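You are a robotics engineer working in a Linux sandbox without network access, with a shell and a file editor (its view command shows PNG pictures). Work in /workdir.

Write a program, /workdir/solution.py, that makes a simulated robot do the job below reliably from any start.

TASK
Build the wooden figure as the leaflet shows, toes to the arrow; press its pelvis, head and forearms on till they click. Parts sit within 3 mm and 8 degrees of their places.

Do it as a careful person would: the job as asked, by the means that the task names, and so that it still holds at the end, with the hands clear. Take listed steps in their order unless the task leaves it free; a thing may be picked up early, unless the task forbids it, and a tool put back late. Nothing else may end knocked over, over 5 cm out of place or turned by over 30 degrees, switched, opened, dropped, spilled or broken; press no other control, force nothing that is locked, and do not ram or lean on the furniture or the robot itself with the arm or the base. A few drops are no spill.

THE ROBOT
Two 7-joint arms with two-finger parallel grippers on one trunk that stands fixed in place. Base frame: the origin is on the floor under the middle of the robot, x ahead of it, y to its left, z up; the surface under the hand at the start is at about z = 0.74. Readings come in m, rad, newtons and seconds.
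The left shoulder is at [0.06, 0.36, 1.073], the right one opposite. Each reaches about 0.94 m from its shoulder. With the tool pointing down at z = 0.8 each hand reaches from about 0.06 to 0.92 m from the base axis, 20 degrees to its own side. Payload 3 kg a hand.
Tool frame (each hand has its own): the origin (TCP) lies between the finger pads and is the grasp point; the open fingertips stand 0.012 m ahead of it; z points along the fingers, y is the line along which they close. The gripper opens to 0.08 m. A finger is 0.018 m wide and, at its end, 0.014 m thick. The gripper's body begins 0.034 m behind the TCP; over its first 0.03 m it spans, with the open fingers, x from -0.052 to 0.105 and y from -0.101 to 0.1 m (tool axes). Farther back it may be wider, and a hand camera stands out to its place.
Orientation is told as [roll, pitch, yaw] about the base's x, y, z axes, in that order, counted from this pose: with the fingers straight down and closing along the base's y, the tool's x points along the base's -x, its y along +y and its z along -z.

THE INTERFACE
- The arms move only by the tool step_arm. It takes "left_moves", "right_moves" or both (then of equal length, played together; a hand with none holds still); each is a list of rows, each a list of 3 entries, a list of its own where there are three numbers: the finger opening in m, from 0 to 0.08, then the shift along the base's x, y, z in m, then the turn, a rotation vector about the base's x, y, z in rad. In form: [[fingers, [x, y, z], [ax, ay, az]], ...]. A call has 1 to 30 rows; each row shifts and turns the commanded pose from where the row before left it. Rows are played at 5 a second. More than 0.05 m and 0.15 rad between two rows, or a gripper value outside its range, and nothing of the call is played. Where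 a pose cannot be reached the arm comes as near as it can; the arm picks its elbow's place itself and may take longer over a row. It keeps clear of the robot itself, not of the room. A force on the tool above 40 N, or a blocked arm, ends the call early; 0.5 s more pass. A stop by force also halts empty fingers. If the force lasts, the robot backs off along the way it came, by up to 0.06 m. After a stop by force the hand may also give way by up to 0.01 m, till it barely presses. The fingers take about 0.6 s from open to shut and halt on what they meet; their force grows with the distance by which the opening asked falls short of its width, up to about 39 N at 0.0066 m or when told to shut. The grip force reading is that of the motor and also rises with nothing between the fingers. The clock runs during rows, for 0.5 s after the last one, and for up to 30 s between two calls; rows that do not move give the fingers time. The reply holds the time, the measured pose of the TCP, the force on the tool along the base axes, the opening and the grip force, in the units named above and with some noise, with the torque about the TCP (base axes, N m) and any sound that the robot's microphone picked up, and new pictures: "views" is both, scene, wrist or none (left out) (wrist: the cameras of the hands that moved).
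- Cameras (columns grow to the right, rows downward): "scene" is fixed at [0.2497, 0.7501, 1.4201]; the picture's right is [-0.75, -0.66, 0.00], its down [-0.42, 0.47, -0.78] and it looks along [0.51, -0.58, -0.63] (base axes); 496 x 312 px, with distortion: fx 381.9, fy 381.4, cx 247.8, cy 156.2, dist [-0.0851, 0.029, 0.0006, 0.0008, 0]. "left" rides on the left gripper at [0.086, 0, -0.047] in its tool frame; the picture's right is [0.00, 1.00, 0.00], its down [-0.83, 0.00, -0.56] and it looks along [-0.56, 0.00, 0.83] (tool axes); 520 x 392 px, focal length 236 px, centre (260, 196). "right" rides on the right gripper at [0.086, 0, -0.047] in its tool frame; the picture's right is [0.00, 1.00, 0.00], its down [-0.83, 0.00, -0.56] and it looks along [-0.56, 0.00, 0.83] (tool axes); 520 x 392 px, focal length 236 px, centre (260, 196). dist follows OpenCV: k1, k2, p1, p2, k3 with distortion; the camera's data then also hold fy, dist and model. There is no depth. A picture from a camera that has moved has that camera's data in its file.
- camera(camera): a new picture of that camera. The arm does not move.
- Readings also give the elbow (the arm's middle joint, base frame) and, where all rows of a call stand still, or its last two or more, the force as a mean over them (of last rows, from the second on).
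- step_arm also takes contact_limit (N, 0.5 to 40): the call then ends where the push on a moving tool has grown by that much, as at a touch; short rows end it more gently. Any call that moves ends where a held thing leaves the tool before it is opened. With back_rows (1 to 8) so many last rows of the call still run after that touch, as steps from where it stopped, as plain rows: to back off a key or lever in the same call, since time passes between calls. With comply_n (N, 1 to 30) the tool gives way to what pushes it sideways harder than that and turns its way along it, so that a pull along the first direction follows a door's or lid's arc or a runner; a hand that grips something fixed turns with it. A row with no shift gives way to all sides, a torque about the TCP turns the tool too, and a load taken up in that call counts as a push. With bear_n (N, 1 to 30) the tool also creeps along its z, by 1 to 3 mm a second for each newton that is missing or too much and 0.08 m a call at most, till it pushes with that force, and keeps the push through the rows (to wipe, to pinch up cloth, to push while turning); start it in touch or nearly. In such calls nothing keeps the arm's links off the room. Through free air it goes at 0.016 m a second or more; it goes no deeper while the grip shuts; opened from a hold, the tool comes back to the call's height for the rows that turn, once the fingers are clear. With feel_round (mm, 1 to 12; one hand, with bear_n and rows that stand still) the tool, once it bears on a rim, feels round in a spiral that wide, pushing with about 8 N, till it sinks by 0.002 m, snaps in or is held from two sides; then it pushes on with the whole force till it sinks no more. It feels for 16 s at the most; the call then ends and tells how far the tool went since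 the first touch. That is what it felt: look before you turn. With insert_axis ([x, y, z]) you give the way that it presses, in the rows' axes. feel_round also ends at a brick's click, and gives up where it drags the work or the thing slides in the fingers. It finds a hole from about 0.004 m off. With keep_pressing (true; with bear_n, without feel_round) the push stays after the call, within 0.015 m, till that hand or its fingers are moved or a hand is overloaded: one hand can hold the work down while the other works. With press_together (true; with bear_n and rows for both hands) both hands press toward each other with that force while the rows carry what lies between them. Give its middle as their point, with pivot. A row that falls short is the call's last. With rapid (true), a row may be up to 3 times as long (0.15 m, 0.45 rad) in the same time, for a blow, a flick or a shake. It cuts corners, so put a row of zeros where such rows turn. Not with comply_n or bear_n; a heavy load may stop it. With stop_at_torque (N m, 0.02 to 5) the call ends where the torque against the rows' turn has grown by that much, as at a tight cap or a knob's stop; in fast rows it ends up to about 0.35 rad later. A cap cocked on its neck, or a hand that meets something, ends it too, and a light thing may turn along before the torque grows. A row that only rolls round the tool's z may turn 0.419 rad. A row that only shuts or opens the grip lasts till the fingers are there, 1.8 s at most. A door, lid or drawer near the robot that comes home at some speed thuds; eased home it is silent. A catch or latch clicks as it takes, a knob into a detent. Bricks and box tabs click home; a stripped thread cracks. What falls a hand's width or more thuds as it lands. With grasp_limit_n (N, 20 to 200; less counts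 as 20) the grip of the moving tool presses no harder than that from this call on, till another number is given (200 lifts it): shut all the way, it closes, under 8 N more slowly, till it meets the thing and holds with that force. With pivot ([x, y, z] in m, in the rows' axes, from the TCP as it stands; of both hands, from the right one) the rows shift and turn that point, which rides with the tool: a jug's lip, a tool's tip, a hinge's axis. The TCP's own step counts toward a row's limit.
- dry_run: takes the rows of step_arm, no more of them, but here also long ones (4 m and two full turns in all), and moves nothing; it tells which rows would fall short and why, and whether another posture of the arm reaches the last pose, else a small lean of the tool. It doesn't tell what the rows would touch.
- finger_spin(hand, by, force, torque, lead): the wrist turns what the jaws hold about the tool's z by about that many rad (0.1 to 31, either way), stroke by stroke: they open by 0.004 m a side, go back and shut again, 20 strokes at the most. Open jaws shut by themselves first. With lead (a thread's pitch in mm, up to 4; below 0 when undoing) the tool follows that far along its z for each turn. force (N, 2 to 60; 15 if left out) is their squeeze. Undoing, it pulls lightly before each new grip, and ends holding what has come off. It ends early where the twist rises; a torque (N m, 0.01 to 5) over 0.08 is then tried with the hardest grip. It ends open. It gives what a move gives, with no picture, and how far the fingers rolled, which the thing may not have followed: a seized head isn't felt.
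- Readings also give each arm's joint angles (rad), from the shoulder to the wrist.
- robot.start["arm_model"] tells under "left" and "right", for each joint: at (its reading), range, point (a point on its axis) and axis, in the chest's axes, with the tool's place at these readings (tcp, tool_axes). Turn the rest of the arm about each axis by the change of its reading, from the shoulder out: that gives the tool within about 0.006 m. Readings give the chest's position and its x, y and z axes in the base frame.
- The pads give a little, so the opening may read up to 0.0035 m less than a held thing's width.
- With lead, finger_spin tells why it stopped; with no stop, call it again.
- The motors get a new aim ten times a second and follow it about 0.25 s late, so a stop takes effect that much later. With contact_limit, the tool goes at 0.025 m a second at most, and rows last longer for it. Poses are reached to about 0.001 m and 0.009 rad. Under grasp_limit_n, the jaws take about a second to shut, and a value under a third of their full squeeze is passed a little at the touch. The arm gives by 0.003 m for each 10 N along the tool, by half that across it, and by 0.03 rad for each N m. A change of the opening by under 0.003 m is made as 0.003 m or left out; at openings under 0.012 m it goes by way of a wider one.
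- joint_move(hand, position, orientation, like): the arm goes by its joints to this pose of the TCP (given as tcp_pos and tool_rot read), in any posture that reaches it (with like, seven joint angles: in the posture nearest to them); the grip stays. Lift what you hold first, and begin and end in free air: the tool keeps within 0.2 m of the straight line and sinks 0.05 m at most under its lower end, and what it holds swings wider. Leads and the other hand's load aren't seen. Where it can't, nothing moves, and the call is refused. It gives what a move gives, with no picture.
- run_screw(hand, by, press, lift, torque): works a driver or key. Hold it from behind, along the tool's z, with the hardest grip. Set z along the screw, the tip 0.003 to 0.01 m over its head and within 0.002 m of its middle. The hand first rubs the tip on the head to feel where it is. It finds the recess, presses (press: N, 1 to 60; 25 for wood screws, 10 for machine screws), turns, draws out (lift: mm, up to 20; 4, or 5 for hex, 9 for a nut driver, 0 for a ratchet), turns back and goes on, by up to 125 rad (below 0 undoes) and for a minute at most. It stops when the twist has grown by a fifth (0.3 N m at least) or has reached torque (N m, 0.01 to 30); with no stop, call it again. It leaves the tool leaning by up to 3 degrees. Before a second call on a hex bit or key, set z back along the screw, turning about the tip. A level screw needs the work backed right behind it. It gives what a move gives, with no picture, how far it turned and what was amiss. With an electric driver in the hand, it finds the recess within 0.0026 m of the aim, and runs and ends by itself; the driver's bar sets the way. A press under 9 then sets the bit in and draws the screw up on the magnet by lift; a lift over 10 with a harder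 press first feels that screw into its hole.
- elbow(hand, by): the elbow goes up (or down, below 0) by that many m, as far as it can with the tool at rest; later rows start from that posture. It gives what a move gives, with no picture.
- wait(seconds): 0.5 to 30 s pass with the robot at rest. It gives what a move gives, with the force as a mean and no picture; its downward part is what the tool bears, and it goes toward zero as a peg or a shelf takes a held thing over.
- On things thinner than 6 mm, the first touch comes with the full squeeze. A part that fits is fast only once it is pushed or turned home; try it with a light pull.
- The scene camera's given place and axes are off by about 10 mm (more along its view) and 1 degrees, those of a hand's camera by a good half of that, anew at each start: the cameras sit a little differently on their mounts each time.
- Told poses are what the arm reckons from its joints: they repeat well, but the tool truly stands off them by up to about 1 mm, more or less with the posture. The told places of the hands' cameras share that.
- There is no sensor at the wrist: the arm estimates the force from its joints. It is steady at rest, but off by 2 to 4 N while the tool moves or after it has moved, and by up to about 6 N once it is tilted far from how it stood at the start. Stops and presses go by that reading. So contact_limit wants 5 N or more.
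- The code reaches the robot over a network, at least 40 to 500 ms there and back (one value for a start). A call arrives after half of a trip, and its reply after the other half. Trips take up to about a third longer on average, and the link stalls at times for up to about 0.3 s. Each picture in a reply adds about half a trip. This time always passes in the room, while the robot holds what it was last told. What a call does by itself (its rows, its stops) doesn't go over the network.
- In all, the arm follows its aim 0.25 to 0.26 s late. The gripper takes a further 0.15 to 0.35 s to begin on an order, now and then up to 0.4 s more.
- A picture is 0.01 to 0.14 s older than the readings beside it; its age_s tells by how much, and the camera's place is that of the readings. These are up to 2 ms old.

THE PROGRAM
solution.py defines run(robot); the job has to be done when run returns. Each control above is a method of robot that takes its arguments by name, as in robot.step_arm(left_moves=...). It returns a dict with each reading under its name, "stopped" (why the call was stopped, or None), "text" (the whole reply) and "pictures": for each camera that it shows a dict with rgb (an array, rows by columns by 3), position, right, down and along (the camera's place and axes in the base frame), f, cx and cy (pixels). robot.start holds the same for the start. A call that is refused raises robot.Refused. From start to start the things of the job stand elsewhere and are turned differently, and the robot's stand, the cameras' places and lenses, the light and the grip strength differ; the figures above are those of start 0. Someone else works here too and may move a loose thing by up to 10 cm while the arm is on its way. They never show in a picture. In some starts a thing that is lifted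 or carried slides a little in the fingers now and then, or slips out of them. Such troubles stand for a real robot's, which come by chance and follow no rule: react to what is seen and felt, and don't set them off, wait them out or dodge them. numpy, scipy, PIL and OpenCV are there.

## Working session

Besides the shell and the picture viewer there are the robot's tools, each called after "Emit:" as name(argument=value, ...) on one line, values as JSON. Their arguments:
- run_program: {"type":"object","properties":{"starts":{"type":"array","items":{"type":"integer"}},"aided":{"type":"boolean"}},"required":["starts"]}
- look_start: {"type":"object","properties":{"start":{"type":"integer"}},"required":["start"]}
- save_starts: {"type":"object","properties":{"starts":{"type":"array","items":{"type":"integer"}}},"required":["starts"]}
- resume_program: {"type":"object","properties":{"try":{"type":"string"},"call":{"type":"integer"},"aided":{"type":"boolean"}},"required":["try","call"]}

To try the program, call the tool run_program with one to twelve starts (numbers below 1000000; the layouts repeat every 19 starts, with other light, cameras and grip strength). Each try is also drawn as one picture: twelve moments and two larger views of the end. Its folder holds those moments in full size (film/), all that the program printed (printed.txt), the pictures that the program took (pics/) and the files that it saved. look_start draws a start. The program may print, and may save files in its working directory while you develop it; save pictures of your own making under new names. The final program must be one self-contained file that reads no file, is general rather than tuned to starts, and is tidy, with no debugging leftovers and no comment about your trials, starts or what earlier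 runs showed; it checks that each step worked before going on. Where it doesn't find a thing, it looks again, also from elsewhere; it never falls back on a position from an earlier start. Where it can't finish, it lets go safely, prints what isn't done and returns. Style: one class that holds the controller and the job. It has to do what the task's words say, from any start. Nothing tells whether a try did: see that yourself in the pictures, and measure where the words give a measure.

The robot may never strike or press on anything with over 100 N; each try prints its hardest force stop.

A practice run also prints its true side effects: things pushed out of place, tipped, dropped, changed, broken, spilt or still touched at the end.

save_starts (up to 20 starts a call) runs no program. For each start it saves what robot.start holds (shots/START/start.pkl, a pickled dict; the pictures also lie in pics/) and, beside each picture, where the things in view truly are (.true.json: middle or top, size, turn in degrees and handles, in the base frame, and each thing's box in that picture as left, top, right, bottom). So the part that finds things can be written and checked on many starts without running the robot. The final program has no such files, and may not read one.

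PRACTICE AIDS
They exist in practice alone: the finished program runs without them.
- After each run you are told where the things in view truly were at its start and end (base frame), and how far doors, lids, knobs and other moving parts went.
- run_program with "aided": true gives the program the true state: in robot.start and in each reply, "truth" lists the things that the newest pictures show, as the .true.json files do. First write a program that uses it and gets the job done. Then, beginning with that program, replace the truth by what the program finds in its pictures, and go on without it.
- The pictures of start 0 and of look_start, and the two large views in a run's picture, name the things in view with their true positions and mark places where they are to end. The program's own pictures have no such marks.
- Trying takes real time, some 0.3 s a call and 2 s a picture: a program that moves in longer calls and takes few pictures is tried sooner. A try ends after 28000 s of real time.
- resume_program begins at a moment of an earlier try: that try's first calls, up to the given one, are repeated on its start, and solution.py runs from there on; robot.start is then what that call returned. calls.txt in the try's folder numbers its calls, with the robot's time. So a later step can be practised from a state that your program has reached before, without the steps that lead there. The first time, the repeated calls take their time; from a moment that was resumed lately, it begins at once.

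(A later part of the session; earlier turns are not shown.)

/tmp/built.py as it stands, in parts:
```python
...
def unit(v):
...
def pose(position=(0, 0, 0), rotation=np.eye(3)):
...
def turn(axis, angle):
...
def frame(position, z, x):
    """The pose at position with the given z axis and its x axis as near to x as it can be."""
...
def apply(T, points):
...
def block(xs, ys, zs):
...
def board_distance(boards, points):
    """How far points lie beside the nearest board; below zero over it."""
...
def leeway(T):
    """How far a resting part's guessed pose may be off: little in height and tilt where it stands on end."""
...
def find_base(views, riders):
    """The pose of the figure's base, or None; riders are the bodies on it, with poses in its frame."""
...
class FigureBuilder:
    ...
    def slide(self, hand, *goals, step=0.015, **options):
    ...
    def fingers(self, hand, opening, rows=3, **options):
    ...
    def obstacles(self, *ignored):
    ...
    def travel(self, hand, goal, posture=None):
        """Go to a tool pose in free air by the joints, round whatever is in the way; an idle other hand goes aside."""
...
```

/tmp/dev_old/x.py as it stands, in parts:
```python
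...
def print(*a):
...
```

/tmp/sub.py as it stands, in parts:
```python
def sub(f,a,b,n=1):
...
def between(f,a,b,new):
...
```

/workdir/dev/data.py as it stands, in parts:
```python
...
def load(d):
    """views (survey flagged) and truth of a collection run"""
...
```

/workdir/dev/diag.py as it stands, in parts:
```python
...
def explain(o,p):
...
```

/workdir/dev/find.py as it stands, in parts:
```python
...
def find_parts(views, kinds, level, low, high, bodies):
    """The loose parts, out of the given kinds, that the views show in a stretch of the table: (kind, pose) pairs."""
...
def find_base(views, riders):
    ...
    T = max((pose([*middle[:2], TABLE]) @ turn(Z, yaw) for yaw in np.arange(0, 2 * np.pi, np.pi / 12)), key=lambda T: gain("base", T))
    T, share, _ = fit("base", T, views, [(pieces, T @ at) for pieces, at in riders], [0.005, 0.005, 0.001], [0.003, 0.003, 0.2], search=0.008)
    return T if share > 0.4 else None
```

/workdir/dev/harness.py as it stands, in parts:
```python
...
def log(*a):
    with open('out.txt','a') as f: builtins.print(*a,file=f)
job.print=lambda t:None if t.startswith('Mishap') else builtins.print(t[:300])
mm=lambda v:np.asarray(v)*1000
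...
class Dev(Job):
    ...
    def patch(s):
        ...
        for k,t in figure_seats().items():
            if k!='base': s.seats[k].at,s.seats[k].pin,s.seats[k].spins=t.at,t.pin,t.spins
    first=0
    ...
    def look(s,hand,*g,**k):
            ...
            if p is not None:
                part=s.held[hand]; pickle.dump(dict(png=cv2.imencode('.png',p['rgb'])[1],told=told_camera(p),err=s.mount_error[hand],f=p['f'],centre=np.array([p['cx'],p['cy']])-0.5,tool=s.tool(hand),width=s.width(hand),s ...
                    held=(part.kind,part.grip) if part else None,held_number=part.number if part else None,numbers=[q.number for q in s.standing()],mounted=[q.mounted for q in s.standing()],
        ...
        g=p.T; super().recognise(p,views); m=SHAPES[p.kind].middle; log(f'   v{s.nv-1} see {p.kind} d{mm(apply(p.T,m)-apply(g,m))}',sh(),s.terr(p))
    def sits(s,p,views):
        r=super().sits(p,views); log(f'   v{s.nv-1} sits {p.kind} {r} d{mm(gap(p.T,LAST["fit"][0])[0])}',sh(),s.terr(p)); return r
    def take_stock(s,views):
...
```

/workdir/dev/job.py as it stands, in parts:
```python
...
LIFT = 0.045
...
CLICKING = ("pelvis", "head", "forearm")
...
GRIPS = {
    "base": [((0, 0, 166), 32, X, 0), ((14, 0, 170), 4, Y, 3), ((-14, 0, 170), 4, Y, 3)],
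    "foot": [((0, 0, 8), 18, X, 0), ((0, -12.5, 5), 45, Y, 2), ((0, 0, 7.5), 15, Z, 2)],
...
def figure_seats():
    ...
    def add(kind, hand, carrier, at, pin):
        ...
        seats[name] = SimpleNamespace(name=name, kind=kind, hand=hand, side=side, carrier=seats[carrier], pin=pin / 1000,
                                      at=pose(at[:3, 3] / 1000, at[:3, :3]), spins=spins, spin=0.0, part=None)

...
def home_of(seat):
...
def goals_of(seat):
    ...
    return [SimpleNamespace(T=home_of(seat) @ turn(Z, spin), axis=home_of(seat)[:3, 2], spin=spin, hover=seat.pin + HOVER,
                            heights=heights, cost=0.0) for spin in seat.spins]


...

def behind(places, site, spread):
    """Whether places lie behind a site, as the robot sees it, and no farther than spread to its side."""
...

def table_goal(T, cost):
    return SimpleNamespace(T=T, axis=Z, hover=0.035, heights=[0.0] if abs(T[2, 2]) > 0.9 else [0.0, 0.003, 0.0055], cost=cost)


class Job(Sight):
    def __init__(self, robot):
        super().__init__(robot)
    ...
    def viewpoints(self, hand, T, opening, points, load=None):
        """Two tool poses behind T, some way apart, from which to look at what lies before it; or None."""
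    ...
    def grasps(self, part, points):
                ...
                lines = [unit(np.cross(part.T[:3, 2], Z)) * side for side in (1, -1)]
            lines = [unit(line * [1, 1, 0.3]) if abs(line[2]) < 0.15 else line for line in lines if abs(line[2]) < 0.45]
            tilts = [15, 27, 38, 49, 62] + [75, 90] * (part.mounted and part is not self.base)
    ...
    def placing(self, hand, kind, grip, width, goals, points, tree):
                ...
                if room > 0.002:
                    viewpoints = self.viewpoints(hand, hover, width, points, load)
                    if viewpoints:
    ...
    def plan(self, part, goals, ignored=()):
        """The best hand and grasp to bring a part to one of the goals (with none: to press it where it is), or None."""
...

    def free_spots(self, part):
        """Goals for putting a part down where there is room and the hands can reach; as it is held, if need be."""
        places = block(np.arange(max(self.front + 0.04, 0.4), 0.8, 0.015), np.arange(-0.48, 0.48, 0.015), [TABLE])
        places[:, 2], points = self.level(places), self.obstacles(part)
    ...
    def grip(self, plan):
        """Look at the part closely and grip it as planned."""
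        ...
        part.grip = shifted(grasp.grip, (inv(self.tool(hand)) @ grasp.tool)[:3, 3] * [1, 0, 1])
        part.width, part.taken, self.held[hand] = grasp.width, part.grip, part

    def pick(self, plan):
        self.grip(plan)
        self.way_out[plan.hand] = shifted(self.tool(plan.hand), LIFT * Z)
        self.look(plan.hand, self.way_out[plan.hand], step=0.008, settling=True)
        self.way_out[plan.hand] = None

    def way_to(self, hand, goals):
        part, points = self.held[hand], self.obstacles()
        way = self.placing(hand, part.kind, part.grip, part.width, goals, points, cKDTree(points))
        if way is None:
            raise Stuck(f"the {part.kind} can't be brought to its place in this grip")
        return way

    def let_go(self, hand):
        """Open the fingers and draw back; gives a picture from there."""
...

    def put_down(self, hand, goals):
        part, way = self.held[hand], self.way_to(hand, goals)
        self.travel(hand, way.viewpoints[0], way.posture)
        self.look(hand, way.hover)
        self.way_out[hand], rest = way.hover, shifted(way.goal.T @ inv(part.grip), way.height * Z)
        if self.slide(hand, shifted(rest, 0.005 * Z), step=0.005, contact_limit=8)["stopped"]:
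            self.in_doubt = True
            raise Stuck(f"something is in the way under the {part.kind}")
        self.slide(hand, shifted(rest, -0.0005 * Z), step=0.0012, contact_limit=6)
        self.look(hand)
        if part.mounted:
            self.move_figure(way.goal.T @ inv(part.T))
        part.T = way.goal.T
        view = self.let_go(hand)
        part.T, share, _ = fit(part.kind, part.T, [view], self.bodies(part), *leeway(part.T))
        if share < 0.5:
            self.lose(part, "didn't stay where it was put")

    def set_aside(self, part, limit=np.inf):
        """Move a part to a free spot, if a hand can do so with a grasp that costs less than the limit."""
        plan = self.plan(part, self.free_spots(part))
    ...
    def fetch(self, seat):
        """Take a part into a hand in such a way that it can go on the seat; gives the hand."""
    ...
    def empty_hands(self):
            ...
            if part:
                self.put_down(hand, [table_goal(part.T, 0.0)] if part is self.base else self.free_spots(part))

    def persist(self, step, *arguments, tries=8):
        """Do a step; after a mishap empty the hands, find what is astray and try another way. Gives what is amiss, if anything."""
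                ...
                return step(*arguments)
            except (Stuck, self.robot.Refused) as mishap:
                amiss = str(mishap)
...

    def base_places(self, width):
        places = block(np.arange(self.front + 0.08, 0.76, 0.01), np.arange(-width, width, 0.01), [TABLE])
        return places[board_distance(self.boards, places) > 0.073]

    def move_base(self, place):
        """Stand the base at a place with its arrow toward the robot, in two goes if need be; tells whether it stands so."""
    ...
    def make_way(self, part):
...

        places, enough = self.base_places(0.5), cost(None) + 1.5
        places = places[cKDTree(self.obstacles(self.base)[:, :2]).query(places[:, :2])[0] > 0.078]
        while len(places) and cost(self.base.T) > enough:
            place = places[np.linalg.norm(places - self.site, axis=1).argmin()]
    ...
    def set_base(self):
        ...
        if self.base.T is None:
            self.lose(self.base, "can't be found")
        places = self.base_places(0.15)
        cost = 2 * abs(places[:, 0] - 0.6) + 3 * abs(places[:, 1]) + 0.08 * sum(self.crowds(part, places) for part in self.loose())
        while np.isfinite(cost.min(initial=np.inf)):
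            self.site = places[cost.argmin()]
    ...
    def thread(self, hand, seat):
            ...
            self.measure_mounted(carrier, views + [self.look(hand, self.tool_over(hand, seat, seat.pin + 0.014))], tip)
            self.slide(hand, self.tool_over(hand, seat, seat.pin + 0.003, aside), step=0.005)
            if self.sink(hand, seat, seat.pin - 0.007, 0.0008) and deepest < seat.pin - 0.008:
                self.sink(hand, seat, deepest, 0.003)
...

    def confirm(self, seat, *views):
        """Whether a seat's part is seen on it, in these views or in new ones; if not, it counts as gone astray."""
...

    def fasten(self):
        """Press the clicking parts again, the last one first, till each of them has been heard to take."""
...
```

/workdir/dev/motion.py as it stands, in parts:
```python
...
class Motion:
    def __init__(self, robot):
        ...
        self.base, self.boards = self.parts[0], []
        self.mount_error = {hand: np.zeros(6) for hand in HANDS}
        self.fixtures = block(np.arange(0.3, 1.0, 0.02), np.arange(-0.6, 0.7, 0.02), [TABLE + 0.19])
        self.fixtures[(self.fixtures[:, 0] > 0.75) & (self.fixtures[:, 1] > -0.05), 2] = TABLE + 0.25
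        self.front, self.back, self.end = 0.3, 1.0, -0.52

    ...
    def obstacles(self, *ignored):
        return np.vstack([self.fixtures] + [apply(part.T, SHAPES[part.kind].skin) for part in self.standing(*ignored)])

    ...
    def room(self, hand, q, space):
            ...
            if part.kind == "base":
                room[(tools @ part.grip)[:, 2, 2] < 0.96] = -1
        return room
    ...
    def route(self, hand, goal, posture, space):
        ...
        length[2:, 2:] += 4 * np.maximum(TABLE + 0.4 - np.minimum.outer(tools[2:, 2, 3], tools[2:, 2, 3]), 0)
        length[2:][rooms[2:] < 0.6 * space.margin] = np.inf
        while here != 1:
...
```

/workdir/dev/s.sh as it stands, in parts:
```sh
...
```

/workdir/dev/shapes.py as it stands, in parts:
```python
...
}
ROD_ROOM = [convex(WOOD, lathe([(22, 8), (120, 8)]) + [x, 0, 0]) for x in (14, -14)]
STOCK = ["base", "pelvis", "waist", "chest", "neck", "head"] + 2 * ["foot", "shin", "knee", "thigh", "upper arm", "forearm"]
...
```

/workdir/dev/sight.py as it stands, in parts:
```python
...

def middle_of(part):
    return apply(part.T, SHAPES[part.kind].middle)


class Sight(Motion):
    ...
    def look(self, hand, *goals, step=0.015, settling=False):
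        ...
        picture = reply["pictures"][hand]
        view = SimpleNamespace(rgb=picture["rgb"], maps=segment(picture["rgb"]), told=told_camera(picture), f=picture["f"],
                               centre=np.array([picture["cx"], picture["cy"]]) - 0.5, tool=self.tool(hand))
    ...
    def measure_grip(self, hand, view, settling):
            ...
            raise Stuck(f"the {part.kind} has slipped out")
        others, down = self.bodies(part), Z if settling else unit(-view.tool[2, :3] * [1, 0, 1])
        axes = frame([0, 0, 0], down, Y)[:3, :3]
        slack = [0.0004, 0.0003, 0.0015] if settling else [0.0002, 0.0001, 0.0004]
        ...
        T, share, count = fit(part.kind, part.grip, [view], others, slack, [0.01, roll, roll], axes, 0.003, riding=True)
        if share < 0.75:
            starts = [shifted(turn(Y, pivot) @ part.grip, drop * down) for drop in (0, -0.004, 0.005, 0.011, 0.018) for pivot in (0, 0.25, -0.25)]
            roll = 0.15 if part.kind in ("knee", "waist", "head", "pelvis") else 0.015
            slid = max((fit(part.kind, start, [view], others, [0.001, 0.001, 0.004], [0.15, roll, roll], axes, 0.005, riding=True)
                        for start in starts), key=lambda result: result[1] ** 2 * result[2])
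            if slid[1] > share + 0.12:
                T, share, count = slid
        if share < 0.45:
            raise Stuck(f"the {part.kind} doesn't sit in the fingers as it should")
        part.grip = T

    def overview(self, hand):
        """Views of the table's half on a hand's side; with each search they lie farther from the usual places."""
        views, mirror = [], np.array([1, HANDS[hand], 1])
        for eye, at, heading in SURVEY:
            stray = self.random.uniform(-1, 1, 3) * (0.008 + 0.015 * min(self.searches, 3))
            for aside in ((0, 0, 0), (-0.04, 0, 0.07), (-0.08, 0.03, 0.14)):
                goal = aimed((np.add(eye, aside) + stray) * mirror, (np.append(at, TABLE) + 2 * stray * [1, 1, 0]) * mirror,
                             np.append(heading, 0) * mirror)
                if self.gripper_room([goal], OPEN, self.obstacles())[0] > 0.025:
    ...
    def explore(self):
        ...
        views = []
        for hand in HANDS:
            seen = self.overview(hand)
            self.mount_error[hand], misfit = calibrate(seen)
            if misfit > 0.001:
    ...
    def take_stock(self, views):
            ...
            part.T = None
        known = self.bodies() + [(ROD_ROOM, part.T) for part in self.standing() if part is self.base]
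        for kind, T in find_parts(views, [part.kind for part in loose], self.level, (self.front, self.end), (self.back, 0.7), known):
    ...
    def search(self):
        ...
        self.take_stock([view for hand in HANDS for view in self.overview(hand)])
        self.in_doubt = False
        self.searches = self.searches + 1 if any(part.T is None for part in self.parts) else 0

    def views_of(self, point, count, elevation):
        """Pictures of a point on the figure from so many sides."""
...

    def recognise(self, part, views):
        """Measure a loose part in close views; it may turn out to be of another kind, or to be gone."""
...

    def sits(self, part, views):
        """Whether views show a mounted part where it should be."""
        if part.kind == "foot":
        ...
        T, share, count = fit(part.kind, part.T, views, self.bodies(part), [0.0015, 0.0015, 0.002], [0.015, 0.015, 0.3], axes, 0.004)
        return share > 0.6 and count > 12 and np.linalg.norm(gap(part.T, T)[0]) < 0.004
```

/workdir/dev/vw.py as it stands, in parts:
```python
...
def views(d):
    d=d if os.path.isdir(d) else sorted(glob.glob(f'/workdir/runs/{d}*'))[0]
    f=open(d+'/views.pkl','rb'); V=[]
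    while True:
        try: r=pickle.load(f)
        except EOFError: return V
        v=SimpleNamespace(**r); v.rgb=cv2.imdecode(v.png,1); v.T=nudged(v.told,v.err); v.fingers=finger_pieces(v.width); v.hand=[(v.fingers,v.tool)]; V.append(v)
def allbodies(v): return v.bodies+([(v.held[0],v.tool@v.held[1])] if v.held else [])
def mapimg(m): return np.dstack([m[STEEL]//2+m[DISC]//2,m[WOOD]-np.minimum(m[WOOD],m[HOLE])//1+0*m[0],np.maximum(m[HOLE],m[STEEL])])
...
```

```bash
cd /workdir/dev; for d in ../runs/01[1-9]* ../runs/02*; do [ -f $d/out.txt ] && grep -H -B1 "not where it was" $d/out.txt | grep -v "^--" | cut -c9-150 | head -4; done | head -40; ./s.sh 023 150 12 | grep -v "found no way"
```

```text
014_start57/out.txt-   v129 grip pelvis d[ 0.2 -0.1  0. ] a[-0.  -0.1 -0. ] sh0.42/139 err[-1.5  0.1  1.9] tilt0/0 yaw90/91
014_start57/out.txt:   (ignored) of the figure is not where it was
014_start57/out.txt-   v133 grip pelvis d[ 0.8 -0.1  0.1] a[ 0.  -0.2 -0. ] sh0.41/140 err[-1.1 -0.   2. ] tilt0/0 yaw90/92
014_start57/out.txt:   (ignored) of the figure is not where it was
016_start57/out.txt-   v20 grip chest d[ 0.   0.1 -0.2] a[-0.  -0.8  0. ] sh0.49/156 err[-0.2 -0.   2.5] tilt1/2 yaw-88/92
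016_start57/out.txt:   (ignored) of the figure is not where it was
016_start57/out.txt-   v21 grip chest d[-0.   0.1 -0.2] a[-0.1 -0.5 -0. ] sh0.52/156 err[ 0.3 -0.2  2.7] tilt0/1 yaw-86/94
016_start57/out.txt:   (ignored) of the figure is not where it was
019_start60/out.txt-   v143 grip pelvis d[-0.3  0.  -0.1] a[ 0.  -0.1  0.1] sh0.60/150 err[-0.8  0.7  0.7] tilt0/1 yaw91/91
019_start60/out.txt:   (ignored) of the figure is not where it was
019_start60/out.txt-   v150 grip waist d[-0.1  0.  -1. ] a[-0.  0. -0.] sh0.64/66 err[ 1.   0.3 -1.5] tilt0/0 yaw-59/-14
019_start60/out.txt:   (ignored) of the figure is not where it was
021_start60/out.txt-   v4 grip neck d[ 0.2 -0.  -0.6] a[-0. -0.  0.] sh0.01/72 err[-1.3  0.1 -0.2] tilt1/1 yaw-115/91
021_start60/out.txt:   (ignored) of the figure is not where it was
021_start60/out.txt-   v5 grip neck d[ 0.2 -0.  -0.5] a[-0. -0.  0.] sh0.06/67 err[-1.9  0.2 -0.5] tilt1/1 yaw-116/89
021_start60/out.txt:   (ignored) of the figure is not where it was
023_start62/out.txt-   v199 grip chest d[ 0.1  0.2 -0.9] a[-0.  -1.4  0. ] sh0.71/149 err[0.1 0.1 0.4] tilt2/1 yaw-93/87
023_start62/out.txt:   (ignored) of the figure is not where it was
023_start62/out.txt-   v218 grip head d[0.5 0.2 0.1] a[ 0.   0.7 -0. ] sh1.00/39 err[-0.7  0.4  2.4] tilt1/1 yaw59/116
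023_start62/out.txt:   (ignored) of the figure is not where it was
023_start65/out.txt-   v203 grip chest d[ 0.   0.2 -1.6] a[-0.  -1.1 -0. ] sh0.79/151 err[-0.3 -0.1  2.9] tilt2/1 yaw-91/-90
023_start65/out.txt:   (ignored) of the figure is not where it was
023_start65/out.txt-   v237 grip head d[2.2 0.  0.2] a[-0.  -0.6  0. ] sh0.97/39 err[-0.5  0.5  1.8] tilt1/5 yaw62/111
023_start65/out.txt:   (ignored) of the figure is not where it was
023_start67/out.txt-   v108 grip pelvis d[ 1.8 -0.3  0.4] a[-1.2  0.1 -0.9] sh0.61/155 err[-2.2  0.3  3.4] tilt0/0 yaw90/91
023_start67/out.txt:   (ignored) of the figure is not where it was
023_start67/out.txt-   v148 grip pelvis d[1.1 0.5 0.2] a[-3.2  0.4 -0.2] sh0.55/154 err[-1.4  0.7  2.8] tilt0/1 yaw88/88
023_start67/out.txt:   (ignored) of the figure is not where it was
023_start69/out.txt-   v120 grip pelvis d[-0.7 -0.   0.2] a[-0.8 -0.7 -1. ] sh0.92/144 err[-2.   1.6 -0.2] tilt2/1 yaw89/88
023_start69/out.txt:   (ignored) of the figure is not where it was
023_start69/out.txt-   v121 grip pelvis d[-0.1  0.3  0. ] a[ 1.8 -0.3  3.6] sh0.71/99 err[-1.7 -1.8  0.1] tilt4/2 yaw88/88
023_start69/out.txt:   (ignored) of the figure is not where it was
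024_start63/out.txt-c203 grip base left at[768.6 186.  745.8] tilt27 w32+16 cost0.6
024_start63/out.txt:!! STUCK the base of the figure is not where it was @ lose
024_start63/out.txt-c240 grip base left at[768.6 186.  745.8] tilt15 w32+16 cost0.7
024_start63/out.txt:!! STUCK the base of the figure is not where it was @ lose
## 023_start62
1 s1 [c96 foot left] the foot lies otherwise than it seemed @ grip
1 s13 [c324 pelvis right] the pelvis doesn't go on its pin @ thread
1 s17 [c485 neck right] the fingers met something on their way to the neck @ grip
1 s17 [c492 neck right] the fingers met something on their way to the neck @ grip
## 023_start65
1 s7 [c188 knee left] the knee doesn't go on its pin @ thread
1 s13 [c337 pelvis right] the pelvis doesn't go on its pin @ thread
1 s17 [c476 neck right] c486 joint_move lim=None stopped : the held thing left the tool; the commanded pose is now the ['heard: thud'] r F[-0.1 1.5 -0.9
1 s17 [c476 neck right] the arm was stopped on its way @ route
## 023_start67
1 s13 [c258 pelvis right] the pelvis doesn't go on its pin @ thread
1 s13 [c338 pelvis right] the pelvis doesn't go on its pin @ thread
1 s13 [c415 pelvis right] the pelvis doesn't go on its pin @ thread
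## 023_start69
1 s13 [c292 pelvis right] the pelvis doesn't go on its pin @ thread
1 s13 [c375 pelvis left] the pelvis doesn't go on its pin @ thread
```

```bash
cd /workdir/dev; export OPENBLAS_NUM_THREADS=1; cat sub.py vm.py; python3 - <<'E'
from sub import *
# motion
sub('motion.py','''        self.mount_error = {hand: np.zeros(6) for hand in HANDS}
''','''        self.mount_error = {hand: np.zeros(6) for hand in HANDS}
        self.gains = {hand: np.ones(3) for hand in HANDS}
        self.unseen = np.zeros((0, 3))
''')
sub('motion.py','''        return np.vstack([self.fixtures] + [apply(part.T''','''        """Points on the easel, the pegs and the known parts, and where something unseen may be."""
        return np.vstack([self.fixtures, self.unseen] + [apply(part.T''')
sub('motion.py','''                room[(tools @ part.grip)[:, 2, 2] < 0.96] = -1''','''                room[(tools @ part.grip)[:, 2, 2] < (self.tool(hand) @ part.grip)[2, 2] - 0.04] = -1''')
sub('motion.py','''        length[2:][rooms[2:]''','''        if self.held[hand]:
            length += 8 * np.maximum(tools[:, 2, 3] - tools[:2, 2, 3].max() - 0.07, 0)
        length[2:][rooms[2:]''')
# sight
sub('sight.py','''        view = SimpleNamespace(rgb=picture["rgb"], maps=segment(picture["rgb"]), told''','''        rgb = (picture["rgb"] * self.gains[hand]).round().clip(0, 255).astype(np.uint8)
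        view = SimpleNamespace(rgb=rgb, maps=segment(rgb), told''')
between('sight.py','''        if share < 0.75:
            starts''','''    def overview''','''        if share < 0.75:
            shifts = [0 * Z, *(0.004 * np.vstack([X, -X, Z, -Z])), *np.outer([0.006, 0.012, 0.019, 0.027], down)]
            starts = [shifted(turn(Y, pivot) @ part.grip, shift) for shift in shifts for pivot in (0, 0.25, -0.25)]
            starts += [turn(axis, 0.5) @ part.grip for axis in (X, -X, Y, -Y) if part.kind in BALLS]
            roll = 0.15 if part.kind in BALLS + ("pelvis",) else 0.015
            slid = max((fit(part.kind, start, [view], others, [0.002, 0.001, 0.004], [0.15, roll, roll], axes, 0.005, riding=True)
                        for start in starts), key=lambda result: result[1] ** 2 * result[2])
            if slid[1] > share + 0.12:
                T, share, count = slid
        part.grip, part.doubts = (T, 0) if share > 0.45 else (part.grip, part.doubts + 1)

    def check_grip(self, hand):
        part = self.held[hand]
        if part.doubts > 1:
            raise Stuck(f"the {part.kind} doesn't sit in the fingers as it should")
        if np.linalg.norm((inv(part.grip) - inv(part.taken))[:3, 3]) > 0.009:
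            raise Stuck(f"the {part.kind} has slid too far in the fingers")

''')
sub('sight.py','''        others, down = self.bodies(part), Z if settling else unit(-view.tool[2, :3] * [1, 0, 1])
        axes = frame([0, 0, 0], down, Y)[:3, :3]''','''        others, down = self.bodies(part), unit(-view.tool[2, :3] * [1, 0, 1])
        axes = frame([0, 0, 0], Z if settling else down, Y)[:3, :3]''')
sub('sight.py','''

def middle_of''','''BALLS = ("knee", "waist", "head")


def middle_of''')
sub('sight.py','''        for hand in HANDS:
            seen = self.overview(hand)''','''        for hand in HANDS:
            self.gains[hand] = white_balance(self.robot.start["pictures"][hand]["rgb"])
            seen = self.overview(hand)''')
between('sight.py','''        known = self.bodies() + [(ROD''','''    def views_of''','''        rods = [part.T @ pose([x, 0, 0]) for part in self.standing() if part is self.base for x in (0.014, -0.014)]
        known = self.bodies() + [(ROD_ROOM, rod) for rod in rods]
        for kind, T in find_parts(views, [part.kind for part in loose], self.level, (self.front, self.end), (self.back, 0.7), known):
            if all(np.linalg.norm((T - rod)[:2, 3]) > 0.006 for rod in rods):
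                next(part for part in loose if part.kind == kind and part.T is None).T = T

    def search(self):
        """Look over the whole table again."""
        self.take_stock([view for hand in HANDS for view in self.overview(hand)])
        self.in_doubt, self.unseen = False, self.unseen[:0]
        self.searches = self.searches + 1 if any(part.T is None for part in self.parts) else 0

''')
sub('shapes.py','''ROD_ROOM = [convex(WOOD, lathe([(22, 8), (120, 8)]) + [x, 0, 0]) for x in (14, -14)]''','''ROD_ROOM = [convex(WOOD, lathe([(22, 8), (120, 8)]))]''')
sub('sight.py','''    def sits(self, part, views):
        """Whether views show a mounted part where it should be."""''','''    def sits(self, part, views, least):
        """Whether views show so great a share of a mounted part's outline where it should be."""''')
sub('sight.py','return share > 0.6 and count > 12','return share > least and count > 12')
# find
between('find.py','''    T, share, _ = fit("base", T, views''','''    return T if share > 0.4''','''
    def fitted(T, *leeway):
        return fit("base", T, views, [(pieces, T @ at) for pieces, at in riders], *leeway, search=0.008)

    T, share, _ = fitted(T, [0.005, 0.005, 0.001], [0.003, 0.003, 0.2])
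    if share < 0.7:
        for way in np.radians(np.arange(0, 360, 45)):
            leaning = pose(T[:3, 3] + 0.008 * Z) @ turn(turn(Z, way)[:3, 0], 0.18) @ pose(rotation=T[:3, :3])
            leaning, found, _ = fitted(fitted(leaning, 0.01, 0.15)[0], 0.01, 0.15)
            if found > max(share, 0.55):
                T, share = leaning, found
''')
E
sed -n '/^def find_base/,$p' find.py
```

```text
def sub(f,a,b,n=1):
    f='/workdir/dev/'+f; s=open(f).read(); assert s.count(a)==n,(f,a,s.count(a)); open(f,'w').write(s.replace(a,b))
def between(f,a,b,new):
    f='/workdir/dev/'+f; s=open(f).read(); i=s.index(a); j=s.index(b,i) if b else len(s); open(f,'w').write(s[:i]+new+s[j:])
"""usage: vm.py 'RUN:idx[:radius]' ... : crops + net maps from several runs"""
from vw import *
ims=[]; C={}
for a in sys.argv[1:]:
    r,i,*k=a.split(':'); V=C.setdefault(r,None) or views(r); C[r]=V; v=V[int(i)]; r=int(k[0]) if k else 130
    c=project(v,apply(v.tool,[0,0,0.012]))[0] if r<196 else np.array([260,196])
    if len(k)>1: c=np.array([int(k[1]),int(k[2])])
    x0,y0=np.clip(c-r,0,np.maximum([520-2*r,392-2*r],0)).astype(int); sc=400/(2*r)
    im=np.ascontiguousarray(overlay(v,allbodies(v),sc,(x0,y0,x0+2*r,y0+2*r))); cv2.putText(im,a[-12:],(3,15),0,0.5,(0,0,255),1); ims.append(im)
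    if not os.environ.get('NOMAP'): ims.append(cv2.resize(mapimg(segment(v.rgb))[y0:y0+2*r,x0:x0+2*r],None,fx=sc,fy=sc))
sheet(ims,4,'/workdir/v/a.png')
def find_base(views, riders):
    """The pose of the figure's base, or None; riders are the bodies on it, with poses in its frame."""
    grid = level_grid(np.arange(0.25, 1.05, 0.004), np.arange(-0.65, 0.65, 0.004), TABLE + 0.022)
    share, count = share_seen(views, [cv2.add(view.maps[DISC], view.maps[PRINT]) for view in views], grid)
    disc = cv2.getStructuringElement(cv2.MORPH_ELLIPSE, (35, 35)).astype(np.float32)
    match = cv2.filter2D(share * (count > 0), -1, disc / disc.sum())
    if match.max() < 0.5:
        return None
    middle = grid[np.unravel_index(match.argmax(), match.shape)]
    views = nearest_views(views, middle, 4)
    gain = judge(views, middle, 0.06, 0.003, [])
    T = max((pose([*middle[:2], TABLE]) @ turn(Z, yaw) for yaw in np.arange(0, 2 * np.pi, np.pi / 12)), key=lambda T: gain("base", T))

    def fitted(T, *leeway):
        return fit("base", T, views, [(pieces, T @ at) for pieces, at in riders], *leeway, search=0.008)

    T, share, _ = fitted(T, [0.005, 0.005, 0.001], [0.003, 0.003, 0.2])
    if share < 0.7:
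        for way in np.radians(np.arange(0, 360, 45)):
            leaning = pose(T[:3, 3] + 0.008 * Z) @ turn(turn(Z, way)[:3, 0], 0.18) @ pose(rotation=T[:3, :3])
            leaning, found, _ = fitted(fitted(leaning, 0.01, 0.15)[0], 0.01, 0.15)
            if found > max(share, 0.55):
                T, share = leaning, found
    return T if share > 0.4 else None
```

```bash
cd /workdir/dev; export OPENBLAS_NUM_THREADS=1; python3 - <<'E'
from sub import *
sub('job.py','''"base": [((0, 0, 166), 32, X, 0), ((14, 0, 170), 4, Y, 3), ((-14, 0, 170), 4, Y, 3)],''','''"base": [((0, 0, 156), 32, X, 0), ((0, 0, 166), 32, X, 1), ((14, 0, 166), 4, Y, 3), ((-14, 0, 166), 4, Y, 3)],''')
sub('job.py','''spins=spins, spin=0.0, part=None)''','''spins=spins, spin=0.0, part=None, threaded=False)''')
sub('job.py','''heights=heights, cost=0.0) for spin''','''heights=heights, cost=0.0, watched=True) for spin''')
between('job.py','def table_goal','class Job','''def table_goal(T, cost):
    heights = [0.0] if abs(T[2, 2]) > 0.9 else [0.0, 0.003, 0.0055]
    return SimpleNamespace(T=T, axis=Z, hover=0.035, heights=heights, cost=cost, watched=False)


''')
sub('job.py','''            lines = [unit(line * [1, 1, 0.3]) if abs(line[2]) < 0.15 else line''','''            lines = [unit(line * [1, 1, 0.3]) if abs(line[2]) < 0.15 and not part.mounted else line''')
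sub('job.py','''viewpoints = self.viewpoints(hand, hover, width, points, load)''','''viewpoints = self.viewpoints(hand, hover, width, points, load) if goal.watched else [hover]''')
sub('job.py','''    def free_spots(self, part):
        """Goals for putting a part down where there is room and the hands can reach; as it is held, if need be."""
''','''    def base_places(self, width, room=0.0):
        """Places for the base beside the boards, up to width from the middle line, with so much room round their middle."""
        places = block(np.arange(self.front + 0.08, 0.76, 0.01), np.arange(-width, width, 0.01), [TABLE])
        free = cKDTree(self.obstacles(self.base)[:, :2]).query(places[:, :2])[0] >= room
        return places[free & (board_distance(self.boards, places) > 0.073)]

    def base_spots(self):
        """Goals for standing the base where nothing lies: where it stood, or as near to that as may be."""
        T, places = self.base.T, self.base_places(0.5, 0.078)
        distance = np.linalg.norm(places - T[:3, 3], axis=1) + (0 if upright(T) else 9 * (np.linalg.norm(places - T[:3, 3], axis=1) < 0.14))
        goals = [table_goal(frame(places[k], Z, T[:3, 0]) @ turn(Z, yaw), 1 + 10 * distance[k] + abs(yaw))
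                 for k in distance.argsort()[:150:10] for yaw in (0, 0.8, -0.8)]
        return goals + [table_goal(T, 0.0)] * int(upright(T) and not len(self.unseen))

    def free_spots(self, part):
        """Goals for putting a part down where there is room and the hands can reach; as it is held, if need be."""
        if part is self.base:
            return self.base_spots()
''')
between('job.py','''    def base_places(self, width):
        places''','''    def move_base''','')
sub('job.py','''        places, enough = self.base_places(0.5), cost(None) + 1.5
        places = places[cKDTree(self.obstacles(self.base)[:, :2]).query(places[:, :2])[0] > 0.078]
''','''        places, enough = self.base_places(0.5, 0.078), cost(None) + 1.5
''')
sub('job.py','''def behind(''','''def upright(T):
    return T[2, 2] > 0.999


def behind(''')
sub('job.py','''            self.lose(self.base, "can't be found")
''','''            self.lose(self.base, "can't be found")
        if not upright(self.base.T) and self.remove(self.base):
            self.search()
''')
sub('job.py','''        part.width, part.taken, self.held[hand] = grasp.width, part.grip, part
''','''        part.width, part.taken, part.doubts, self.held[hand] = grasp.width, part.grip, 0, part
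''')
between('job.py','''    def pick(self''','''    def way_to''','''    def pick(self, plan):
        """Grip a part, lift it off and see how it sits in the fingers."""
        hand = plan.hand
        self.grip(plan)
        self.way_out[hand] = shifted(self.tool(hand), LIFT * Z)
        self.look(hand, self.way_out[hand], step=0.008, settling=True)
        if plan.part.doubts:
            self.look(hand, shifted(self.tool(hand), 0.02 * Z), settling=True)
        self.way_out[hand] = None
        self.check_grip(hand)

''')
between('job.py','''    def put_down(self''','''    def set_aside''','''    def put_down(self, hand, goals):
        """Lower the held part on one of the goals; one whose hold is unclear is left where it first touches."""
        part, way = self.held[hand], self.way_to(hand, goals)
        self.travel(hand, way.hover, way.posture)
        self.look(hand)
        rest = shifted(way.goal.T @ inv(part.grip), way.height * Z)
        self.way_out[hand] = shifted(rest, way.goal.hover * Z)
        if not self.slide(hand, self.way_out[hand], shifted(rest, 0.005 * Z), step=0.005, contact_limit=8)["stopped"]:
            self.slide(hand, shifted(rest, -0.0005 * Z), step=0.0012, contact_limit=6)
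        elif not part.doubts:
            self.suspect(part.kind, way.goal.T)
            raise Stuck(f"something is in the way under the {part.kind}")
        self.look(hand)
        part.T = way.goal.T
        view = self.let_go(hand)
        part.T, share, _ = fit(part.kind, part.T, [view], self.bodies(part), *leeway(part.T))
        if share < 0.5:
            self.lose(part, "didn't stay where it was put")

''')
sub('job.py','''self.put_down(hand, [table_goal(part.T, 0.0)] if part is self.base else self.free_spots(part))''','''self.put_down(hand, self.free_spots(part))''')
sub('job.py','''            if np.linalg.norm((inv(part.grip) - inv(part.taken))[:3, 3]) > 0.009:
                raise Stuck(f"the {seat.kind} has slid too far in the fingers")
''','''            self.check_grip(hand)
''')
sub('job.py','''            self.slide(hand, self.tool_over(hand, seat, seat.pin + 0.003, aside), step=0.005)
''','''            self.check_grip(hand)
            self.slide(hand, self.tool_over(hand, seat, seat.pin + 0.003, aside), step=0.005, contact_limit=9)
''')
between('job.py','''    def confirm(self''','''    def fasten''','''    def confirm(self, seat, *views, least=0.6):
        """Whether a seat's part is seen on it, in these views or in new ones; if not, it counts as gone astray."""
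        part = seat.part
        if views and self.sits(part, views, least) or self.sits(part, self.views_of(middle_of(part), 2, 0.5), least):
            return True
        seat.part, part.mounted, part.T = None, False, None
        return False

    def mount(self, seat):
        """Put a part on its seat and see that it sits there; one that is found nowhere else may be on it already."""
        astray = [part for part in self.parts if part.kind == seat.kind and part.T is None]
        if seat.part and self.confirm(seat):
            return
        if astray:
            self.assume(seat, astray[0])
            if self.confirm(seat, least=0.4 if seat.threaded else 0.6):
                return
        hand = self.fetch(seat)
        part, clicks = self.held[hand], self.clicks
        self.thread(hand, seat)
        self.assume(seat, part)
        seat.threaded = True
        if seat.kind in CLICKING:
            self.press(hand, seat, clicks + 1)
        if not self.confirm(seat, self.let_go(hand)):
            self.suspect(seat.kind, home_of(seat))
            raise Stuck(f"the {seat.kind} doesn't sit on its pin")

''')
sub('sight.py','''    def recognise(self''','''    def suspect(self, kind, T):
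        """Keep clear of the room that a part would take at this pose, till the table has been looked over."""
        self.unseen, self.in_doubt = np.vstack([self.unseen, apply(T, SHAPES[kind].skin)]), True

    def recognise(self''')
between('job.py','''        self.in_doubt = False
        for hand in HANDS:
            undone''',None,'''        for hand in HANDS:
            self.in_doubt = False
            undone[f"take the {hand} hand away"] = self.persist(self.park, hand, tries=3)
        for hand in HANDS:
            if self.held[hand]:
                self.lower(hand)
        print("\\n".join(f"Not done: {words} ({amiss})." for words, amiss in undone.items() if amiss) or "The figure is built.")
''')
sub('job.py','''    def persist(self''','''    def lower(self, hand):
        """Get rid of a part that can't be brought anywhere: straight down till it touches, open, and up again."""
        high = self.tool(hand)
        self.slide(hand, shifted(high, (TABLE + 0.012 - high[2, 3]) * Z), contact_limit=8)
        self.fingers(hand, self.held[hand].width + 0.012, 4)
        self.held[hand] = None
        self.slide(hand, high, contact_limit=15)

    def persist(self''')
sub('harness.py','''    def sits(s,p,views):
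        r=super().sits(p,views)''','''    def sits(s,p,views,least):
        r=super().sits(p,views,least)''')
sub('harness.py','''err=s.mount_error[hand],f=''','''err=s.mount_error[hand],gain=s.gains[hand],f=''')
sub('harness.py','''s.seats[k].at,s.seats[k].pin,s.seats[k].spins=t.at,t.pin,t.spins''','''s.seats[k].at,s.seats[k].pin,s.seats[k].spins=t.at,t.pin,t.spins; s.seats[k].__dict__.setdefault('threaded',False)''')
sub('vw.py','''v.rgb=cv2.imdecode(v.png,1);''','''v.rgb=cv2.imdecode(v.png,1); v.balanced=(v.rgb*(v.gain if 'gain' in r else G[v.side])).round().clip(0,255).astype(np.uint8);''')
sub('vw.py',"""    f=open(d+'/views.pkl','rb'); V=[]
""","""    f=open(d+'/views.pkl','rb'); V=[]
    G={h:white_balance(np.ascontiguousarray(cv2.imread(sorted(glob.glob('/workdir/runs/*_'+d.split('_')[-1]+f'/pics/000_{h}.png'))[0])[...,::-1])) for h in HANDS}
""")
sub('vw.py','segment(v.rgb)','segment(v.balanced)')
sub('vm.py','segment(v.rgb)','segment(v.balanced)')
sub('vw.py','''def allbodies''','''def ready(V):
    """as the program had them"""
    for v in V:
        v.rgb=v.balanced; v.maps=segment(v.rgb)
        if v.held: v.hand=v.hand[:1]+[(SHAPES[v.held[0]].pieces,v.tool@v.held[1])]
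        v.clear=clear_mask(v)
    return V
def allbodies''')
E
cat > /tmp/tb.py <<'E'
import sys; sys.path.insert(0,'/workdir/dev')
from vw import *
V=views('024_start63')
for a,b in ((72,88),(90,106),(108,124)):
    W=ready(V[a:b]); t=time.time(); T=find_base(W,[]); tr=[t for v in W for t in v.truth if t['name']=='figure base'][0]
    print(T[:3,3],np.degrees(np.arccos(T[2,2])),T[:3,2],np.degrees(np.arctan2(T[1,0],T[0,0])),tr['centre'],tr['tilt'],tr['yaw'],time.time()-t, apply(T,[0,0,0.092]))
    print([fit('base',T,[v],[],0.002,0.02)[1].round(2) for v in ready(V[b:b+2])])
E
python3 /tmp/tb.py; cat /tmp/tr4.txt
```

```text
[0.77 0.19 0.75] 11.436313151277158 [-0.03 -0.2   0.98] -145.72702698729546 [0.765, 0.171, 0.843] 12 -145.0 1.0064566135406494 [0.77 0.17 0.84]
[np.float64(0.96), np.float64(0.98)]
[0.77 0.19 0.75] 11.407141202763155 [-0.03 -0.19  0.98] -145.44810562625457 [0.765, 0.171, 0.843] 12 -145.0 1.0728087425231934 [0.77 0.17 0.84]
[np.float64(0.99), np.float64(0.99)]
[0.77 0.19 0.75] 11.392230433530848 [-0.03 -0.19  0.98] -145.54708831916773 [0.765, 0.171, 0.843] 12 -145.0 1.0936717987060547 [0.77 0.17 0.84]
[np.float64(0.99), np.float64(0.96)]
160 0
500 0.1636 34
1000 0.1746 69
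1500 0.1659 104
2000 0.1688 140
2500 0.1632 176
```

```bash
cd /workdir/dev; export OPENBLAS_NUM_THREADS=1; python3 - <<'E'
from sub import *
sub('job.py','except (Stuck, self.robot.Refused) as mishap:','except (Stuck, self.robot.Refused, ValueError, cv2.error) as mishap:')
sub('harness.py','''job.print=lambda t:None if t.startswith('Mishap') else builtins.print(t[:300])''','''def job_print(t):
    if not t.startswith('Mishap'): builtins.print(t[:200])
    elif not isinstance(sys.exc_info()[1],Stuck): log('!! Error',traceback.format_exc()[-700:])
job.print=job_print''')
E
timeout 560 python3 offline.py '[0,1,2,3,4,5,6]' 2>&1 | cut -c1-260
```

```text
0 ok 443 83s site[0.6 0. ] + pelvis; + foot; B
1 ok 463 87s site[0.66 0.  ] NO pelvis; B; + pelvis; B; + thigh
2 ok 419 57s site[0.64 0.  ] B
3 ok 433 61s site[0.6 0. ] + pelvis; B
4 ok 455 71s site[0.63 0.  ] + thigh; + shin; B; + pelvis
Not done: turn the left foot to the arrow (not begun).
Not done: put the right foot on (no foot can 
5 FAIL 232 163s site[ 0.6  -0.01] + foot; NO chest; B; + chest; B; + thigh; NO foot; + shin; NO foot; + shin; NO foot; + shin; NO foot; + shin; !! no foot can be taken; NO foot; + shin; NO foot; + shin; NO foot; + shin; NO foot; + shin; !! no foot can be taken
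```

```bash
cd /workdir/dev; export OPENBLAS_NUM_THREADS=1; timeout 570 python3 offline.py '[7,8,9,10,11,12]' 2>&1 | cut -c1-260; tail -1 /tmp/tr4.txt
```

```text
7 ok 486 89s site[ 0.62 -0.02] NO pelvis; B; + pelvis; B; + shin; + head
8 ok 460 75s site[0.67 0.  ] + shin; B; + thigh; + foot
9 ok 423 66s site[0.58 0.  ] + neck; B
10 ok 408 64s site[0.6 0. ] + foot; B
11 ok 424 67s site[0.6 0. ] B; + upper arm
12 ok 457 66s site[0.6 0. ] + neck; + thigh; B; + foot
15500 0.1365 1178
```

```bash
cd /workdir/dev; export OPENBLAS_NUM_THREADS=1; timeout 570 python3 offline.py '[13,14,15,16,17,18]' 2>&1 | cut -c1-260; tail -1 /tmp/tr4.txt
```

```text
13 ok 446 56s site[0.63 0.  ] + foot; + waist; B
14 ok 423 53s site[ 0.6  -0.03] + foot; B
15 ok 433 66s site[0.6 0. ] + foot; B
16 ok 417 59s site[0.62 0.  ] B
17 ok 413 59s site[0.6 0. ] B
18 ok 475 80s site[0.59 0.  ] + waist; + upper arm; B; + upper arm; + head
16000 0.1401 1213
```

```bash
cd /workdir/dev; export OPENBLAS_NUM_THREADS=1; python3 pack.py net4.pkl; (timeout 300 python3 offline.py '[6]' 2>&1 | cut -c1-260) & timeout 400 python3 offline.py '[5]' -v 2>&1 | cut -c1-200 | head -24; wait; python3 ev.py 024_start61,024_start63,024_start64 net3.pkl net4.pkl; python3 ev.py 010_start44 net3.pkl net4.pkl; cat diag.py map.py
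```

```text
37892 32389
6 ok 461 97s site[0.6 0. ] + upper arm; NO head; B; + head; B
0 grip foot right [ 0.57 -0.12  0.74] w0.018 tilt0 cost1.9
+ foot
NO chest
16 grip base left [ 0.71 -0.04  0.74] w0.032 tilt0 cost0.2
B
31 grip chest right [ 0.91 -0.13  0.74] w0.0046 tilt38 cost6.1
+ chest
47 grip base left [0.73 0.04 0.74] w0.032 tilt0 cost0.1
B
63 grip foot left [0.53 0.2  0.74] w0.018 tilt0 cost1.0
87 grip thigh left [0.55 0.07 0.74] w0.024 tilt0 cost1.7
+ thigh
NO foot
117 grip shin left [0.56 0.12 0.74] w0.02 tilt0 cost1.5
+ shin
NO foot
133 grip shin left [0.53 0.14 0.74] w0.02 tilt0 cost1.4
+ shin
NO foot
147 grip shin left [0.53 0.14 0.74] w0.02 tilt0 cost1.4
+ shin
NO foot
161 grip shin left [0.53 0.14 0.74] w0.02 tilt0 cost1.4
+ shin
net3.pkl recall [0.993 0.977 0.854 0.845 0.961 0.847] prec [0.999 0.897 0.794 0.495 0.972 0.91 ]
net4.pkl recall [0.993 0.982 0.879 0.867 0.976 0.865] prec [0.999 0.914 0.817 0.497 0.974 0.94 ]
net3.pkl recall [0.996 0.984 0.955 0.797 0.985 0.991] prec [0.999 0.885 0.947 0.496 0.994 1.   ]
net4.pkl recall [0.996 0.984 0.949 0.859 0.995 0.993] prec [0.999 0.896 0.925 0.51  0.996 0.998]
"""diag.py LAYOUT KIND [nth]: at the nth failed set_aside of that kind, tell where the candidates die"""
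from offline import *
job.fit=lambda k,T,*a,**kw:(T,1,100)
def explain(o,p):
    print('base',o.base.T[:2,3],'front',o.front,p.kind,middle_of(p),p.T[:3,2],[(q.kind,(1000*(middle_of(q)-middle_of(p))[:2]).round()) for q in o.loose(p) if np.linalg.norm(middle_of(q)-middle_of(p))<0.1])
    pts=o.obstacles(p); tree=cKDTree(pts); G=o.grasps(p,pts); spots=o.free_spots(p); print('grasps',len(G),'w/o others',len(o.grasps(p,o.fixtures)),'spots',len(spots))
    rows=[]
    for g in G:
        r=[]
        for h in HANDS:
            vp=o.viewpoints(h,g.tool,OPEN,o.obstacles())
            q,c=postures(o.arms[h],g.tool[None]); ok=np.isfinite(c[0]); st='ik'
            if ok.any():
                room=o.arm_room(h,q[0][ok],tree).max(); st=f'room{1000*room:.0f}'
                if room>0.005:
                    st='novp' if not vp else 'vpik' if not np.isfinite(postures(o.arms[h],vp[0][None])[1]).any() else 'vproom' if not np.isfinite(o.reach(h,[vp[:1]],tree)[1][0]) else 'chain' if not np.isfinite(o.reach(h,[vp+[g.tool]],tree)[1][0]) else 'lift' if not np.isfinite(o.reach(h,[vp+[g.tool,shifted(g.tool,LIFT*Z)]],tree)[1][0]) else 'OK' if o.placing(h,p.kind,g.grip,g.width,spots,pts,tree) else 'noplace'
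            r.append(st)
        if r!=['ik','ik']: rows.append(f'w{g.width} z{g.tool[:3,2]} x{g.tool[:3,0]} {r}')
    print(*rows[:: max(1,len(rows)//7)],len(rows),sep='\n')
if __name__=='__main__':
    o=Off(pickle.load(open(f'/workdir/scenes/{sys.argv[1]}.pkl','rb')),False); o.persist=lambda step,*a:Job.persist(o,step,*a,tries=1)
    def sa(p):
        r=Off.set_aside(o,p)
        if not r and p.kind==sys.argv[2]: explain(o,p); sys.exit()
        return r
    o.set_aside=sa; o.build()
import sys,pickle
from job import *
from show import sheet
def draw(sc,name):
    S=480; im=np.full((330,560,3),255,np.uint8); P=lambda p:np.column_stack([(0.5-p[:,1])*S,(1.05-p[:,0])*S]).astype(np.int32)
    im=np.full((370,560,3),255,np.uint8)
    cv2.polylines(im,[P(np.array([[sc['front'],0.6],[sc['front'],sc['end']],[sc['back'],sc['end']],[sc['back'],0.6]]))],False,(0,0,0))
    for T,h in sc['boards']: cv2.fillConvexPoly(im,cv2.convexHull(P(apply(T,block([-h[0],h[0]],[-h[1],h[1]],[0])))),(190,210,240))
    for p in P(sc['fixtures']): cv2.circle(im,tuple(p),1,(150,150,150),-1)
    for k,T in zip(STOCK,sc['T']):
        if T is None: continue
        for pc in SHAPES[k].pieces: cv2.fillConvexPoly(im,cv2.convexHull(P(apply(T,pc.corners))),{WOOD:(200,120,0),DISC:(100,60,60),PRINT:(255,255,255)}.get(pc.material,(0,0,0)))
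        cv2.putText(im,k[:4],tuple(P(T[None,:3,3])[0]+[4,-4]),0,0.35,(200,0,0),1)
    for x in (0.4,0.6,0.8): cv2.drawMarker(im,tuple(P(np.array([[x,0]]))[0]),(0,150,0),0,8)
    cv2.putText(im,name,(3,20),0,0.7,(0,0,255),2); return im
if __name__=='__main__': sheet([draw(pickle.load(open(f'/workdir/scenes/{n}.pkl','rb')),str(n)) for n in eval(sys.argv[1])],3,'/workdir/v/a.png')
```

```bash
cd /workdir/dev; export OPENBLAS_NUM_THREADS=1; cat > /tmp/d5.py <<'E'
import sys; sys.path.insert(0,'/workdir/dev')
from diag import *
import map as M
o=Off(pickle.load(open(f'/workdir/scenes/5.pkl','rb')),False); o.persist=lambda step,*a,tries:Job.persist(o,step,*a,tries=1)
def sa(p,*a):
    r=Off.set_aside(o,p,*a)
    if not r and p.kind=='foot':
        explain(o,p); pickle.dump(o.__dict__|{'set_aside':0,'persist':0},open('/tmp/o5.pkl','wb'))
        M.sheet([M.draw(pickle.load(open(f'/workdir/scenes/5.pkl','rb')),'5'),M.draw({'T':[q.T for q in o.parts],**{k:getattr(o,k) for k in('boards','fixtures','front','back','end')}},'now')],2,'/workdir/v/a.png'); sys.exit()
    return r
o.set_aside=sa; o.build()
E
python3 /tmp/d5.py
```

```text
base [ 0.6  -0.01] front 0.49400000000000027 foot [0.62 0.17 0.75] [-0. -0.  1.] [('shin', array([-60., -41.])), ('thigh', array([-89.,  29.])), ('knee', array([ 20., -86.]))]
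grasps 0 w/o others 20 spots 75
0
```

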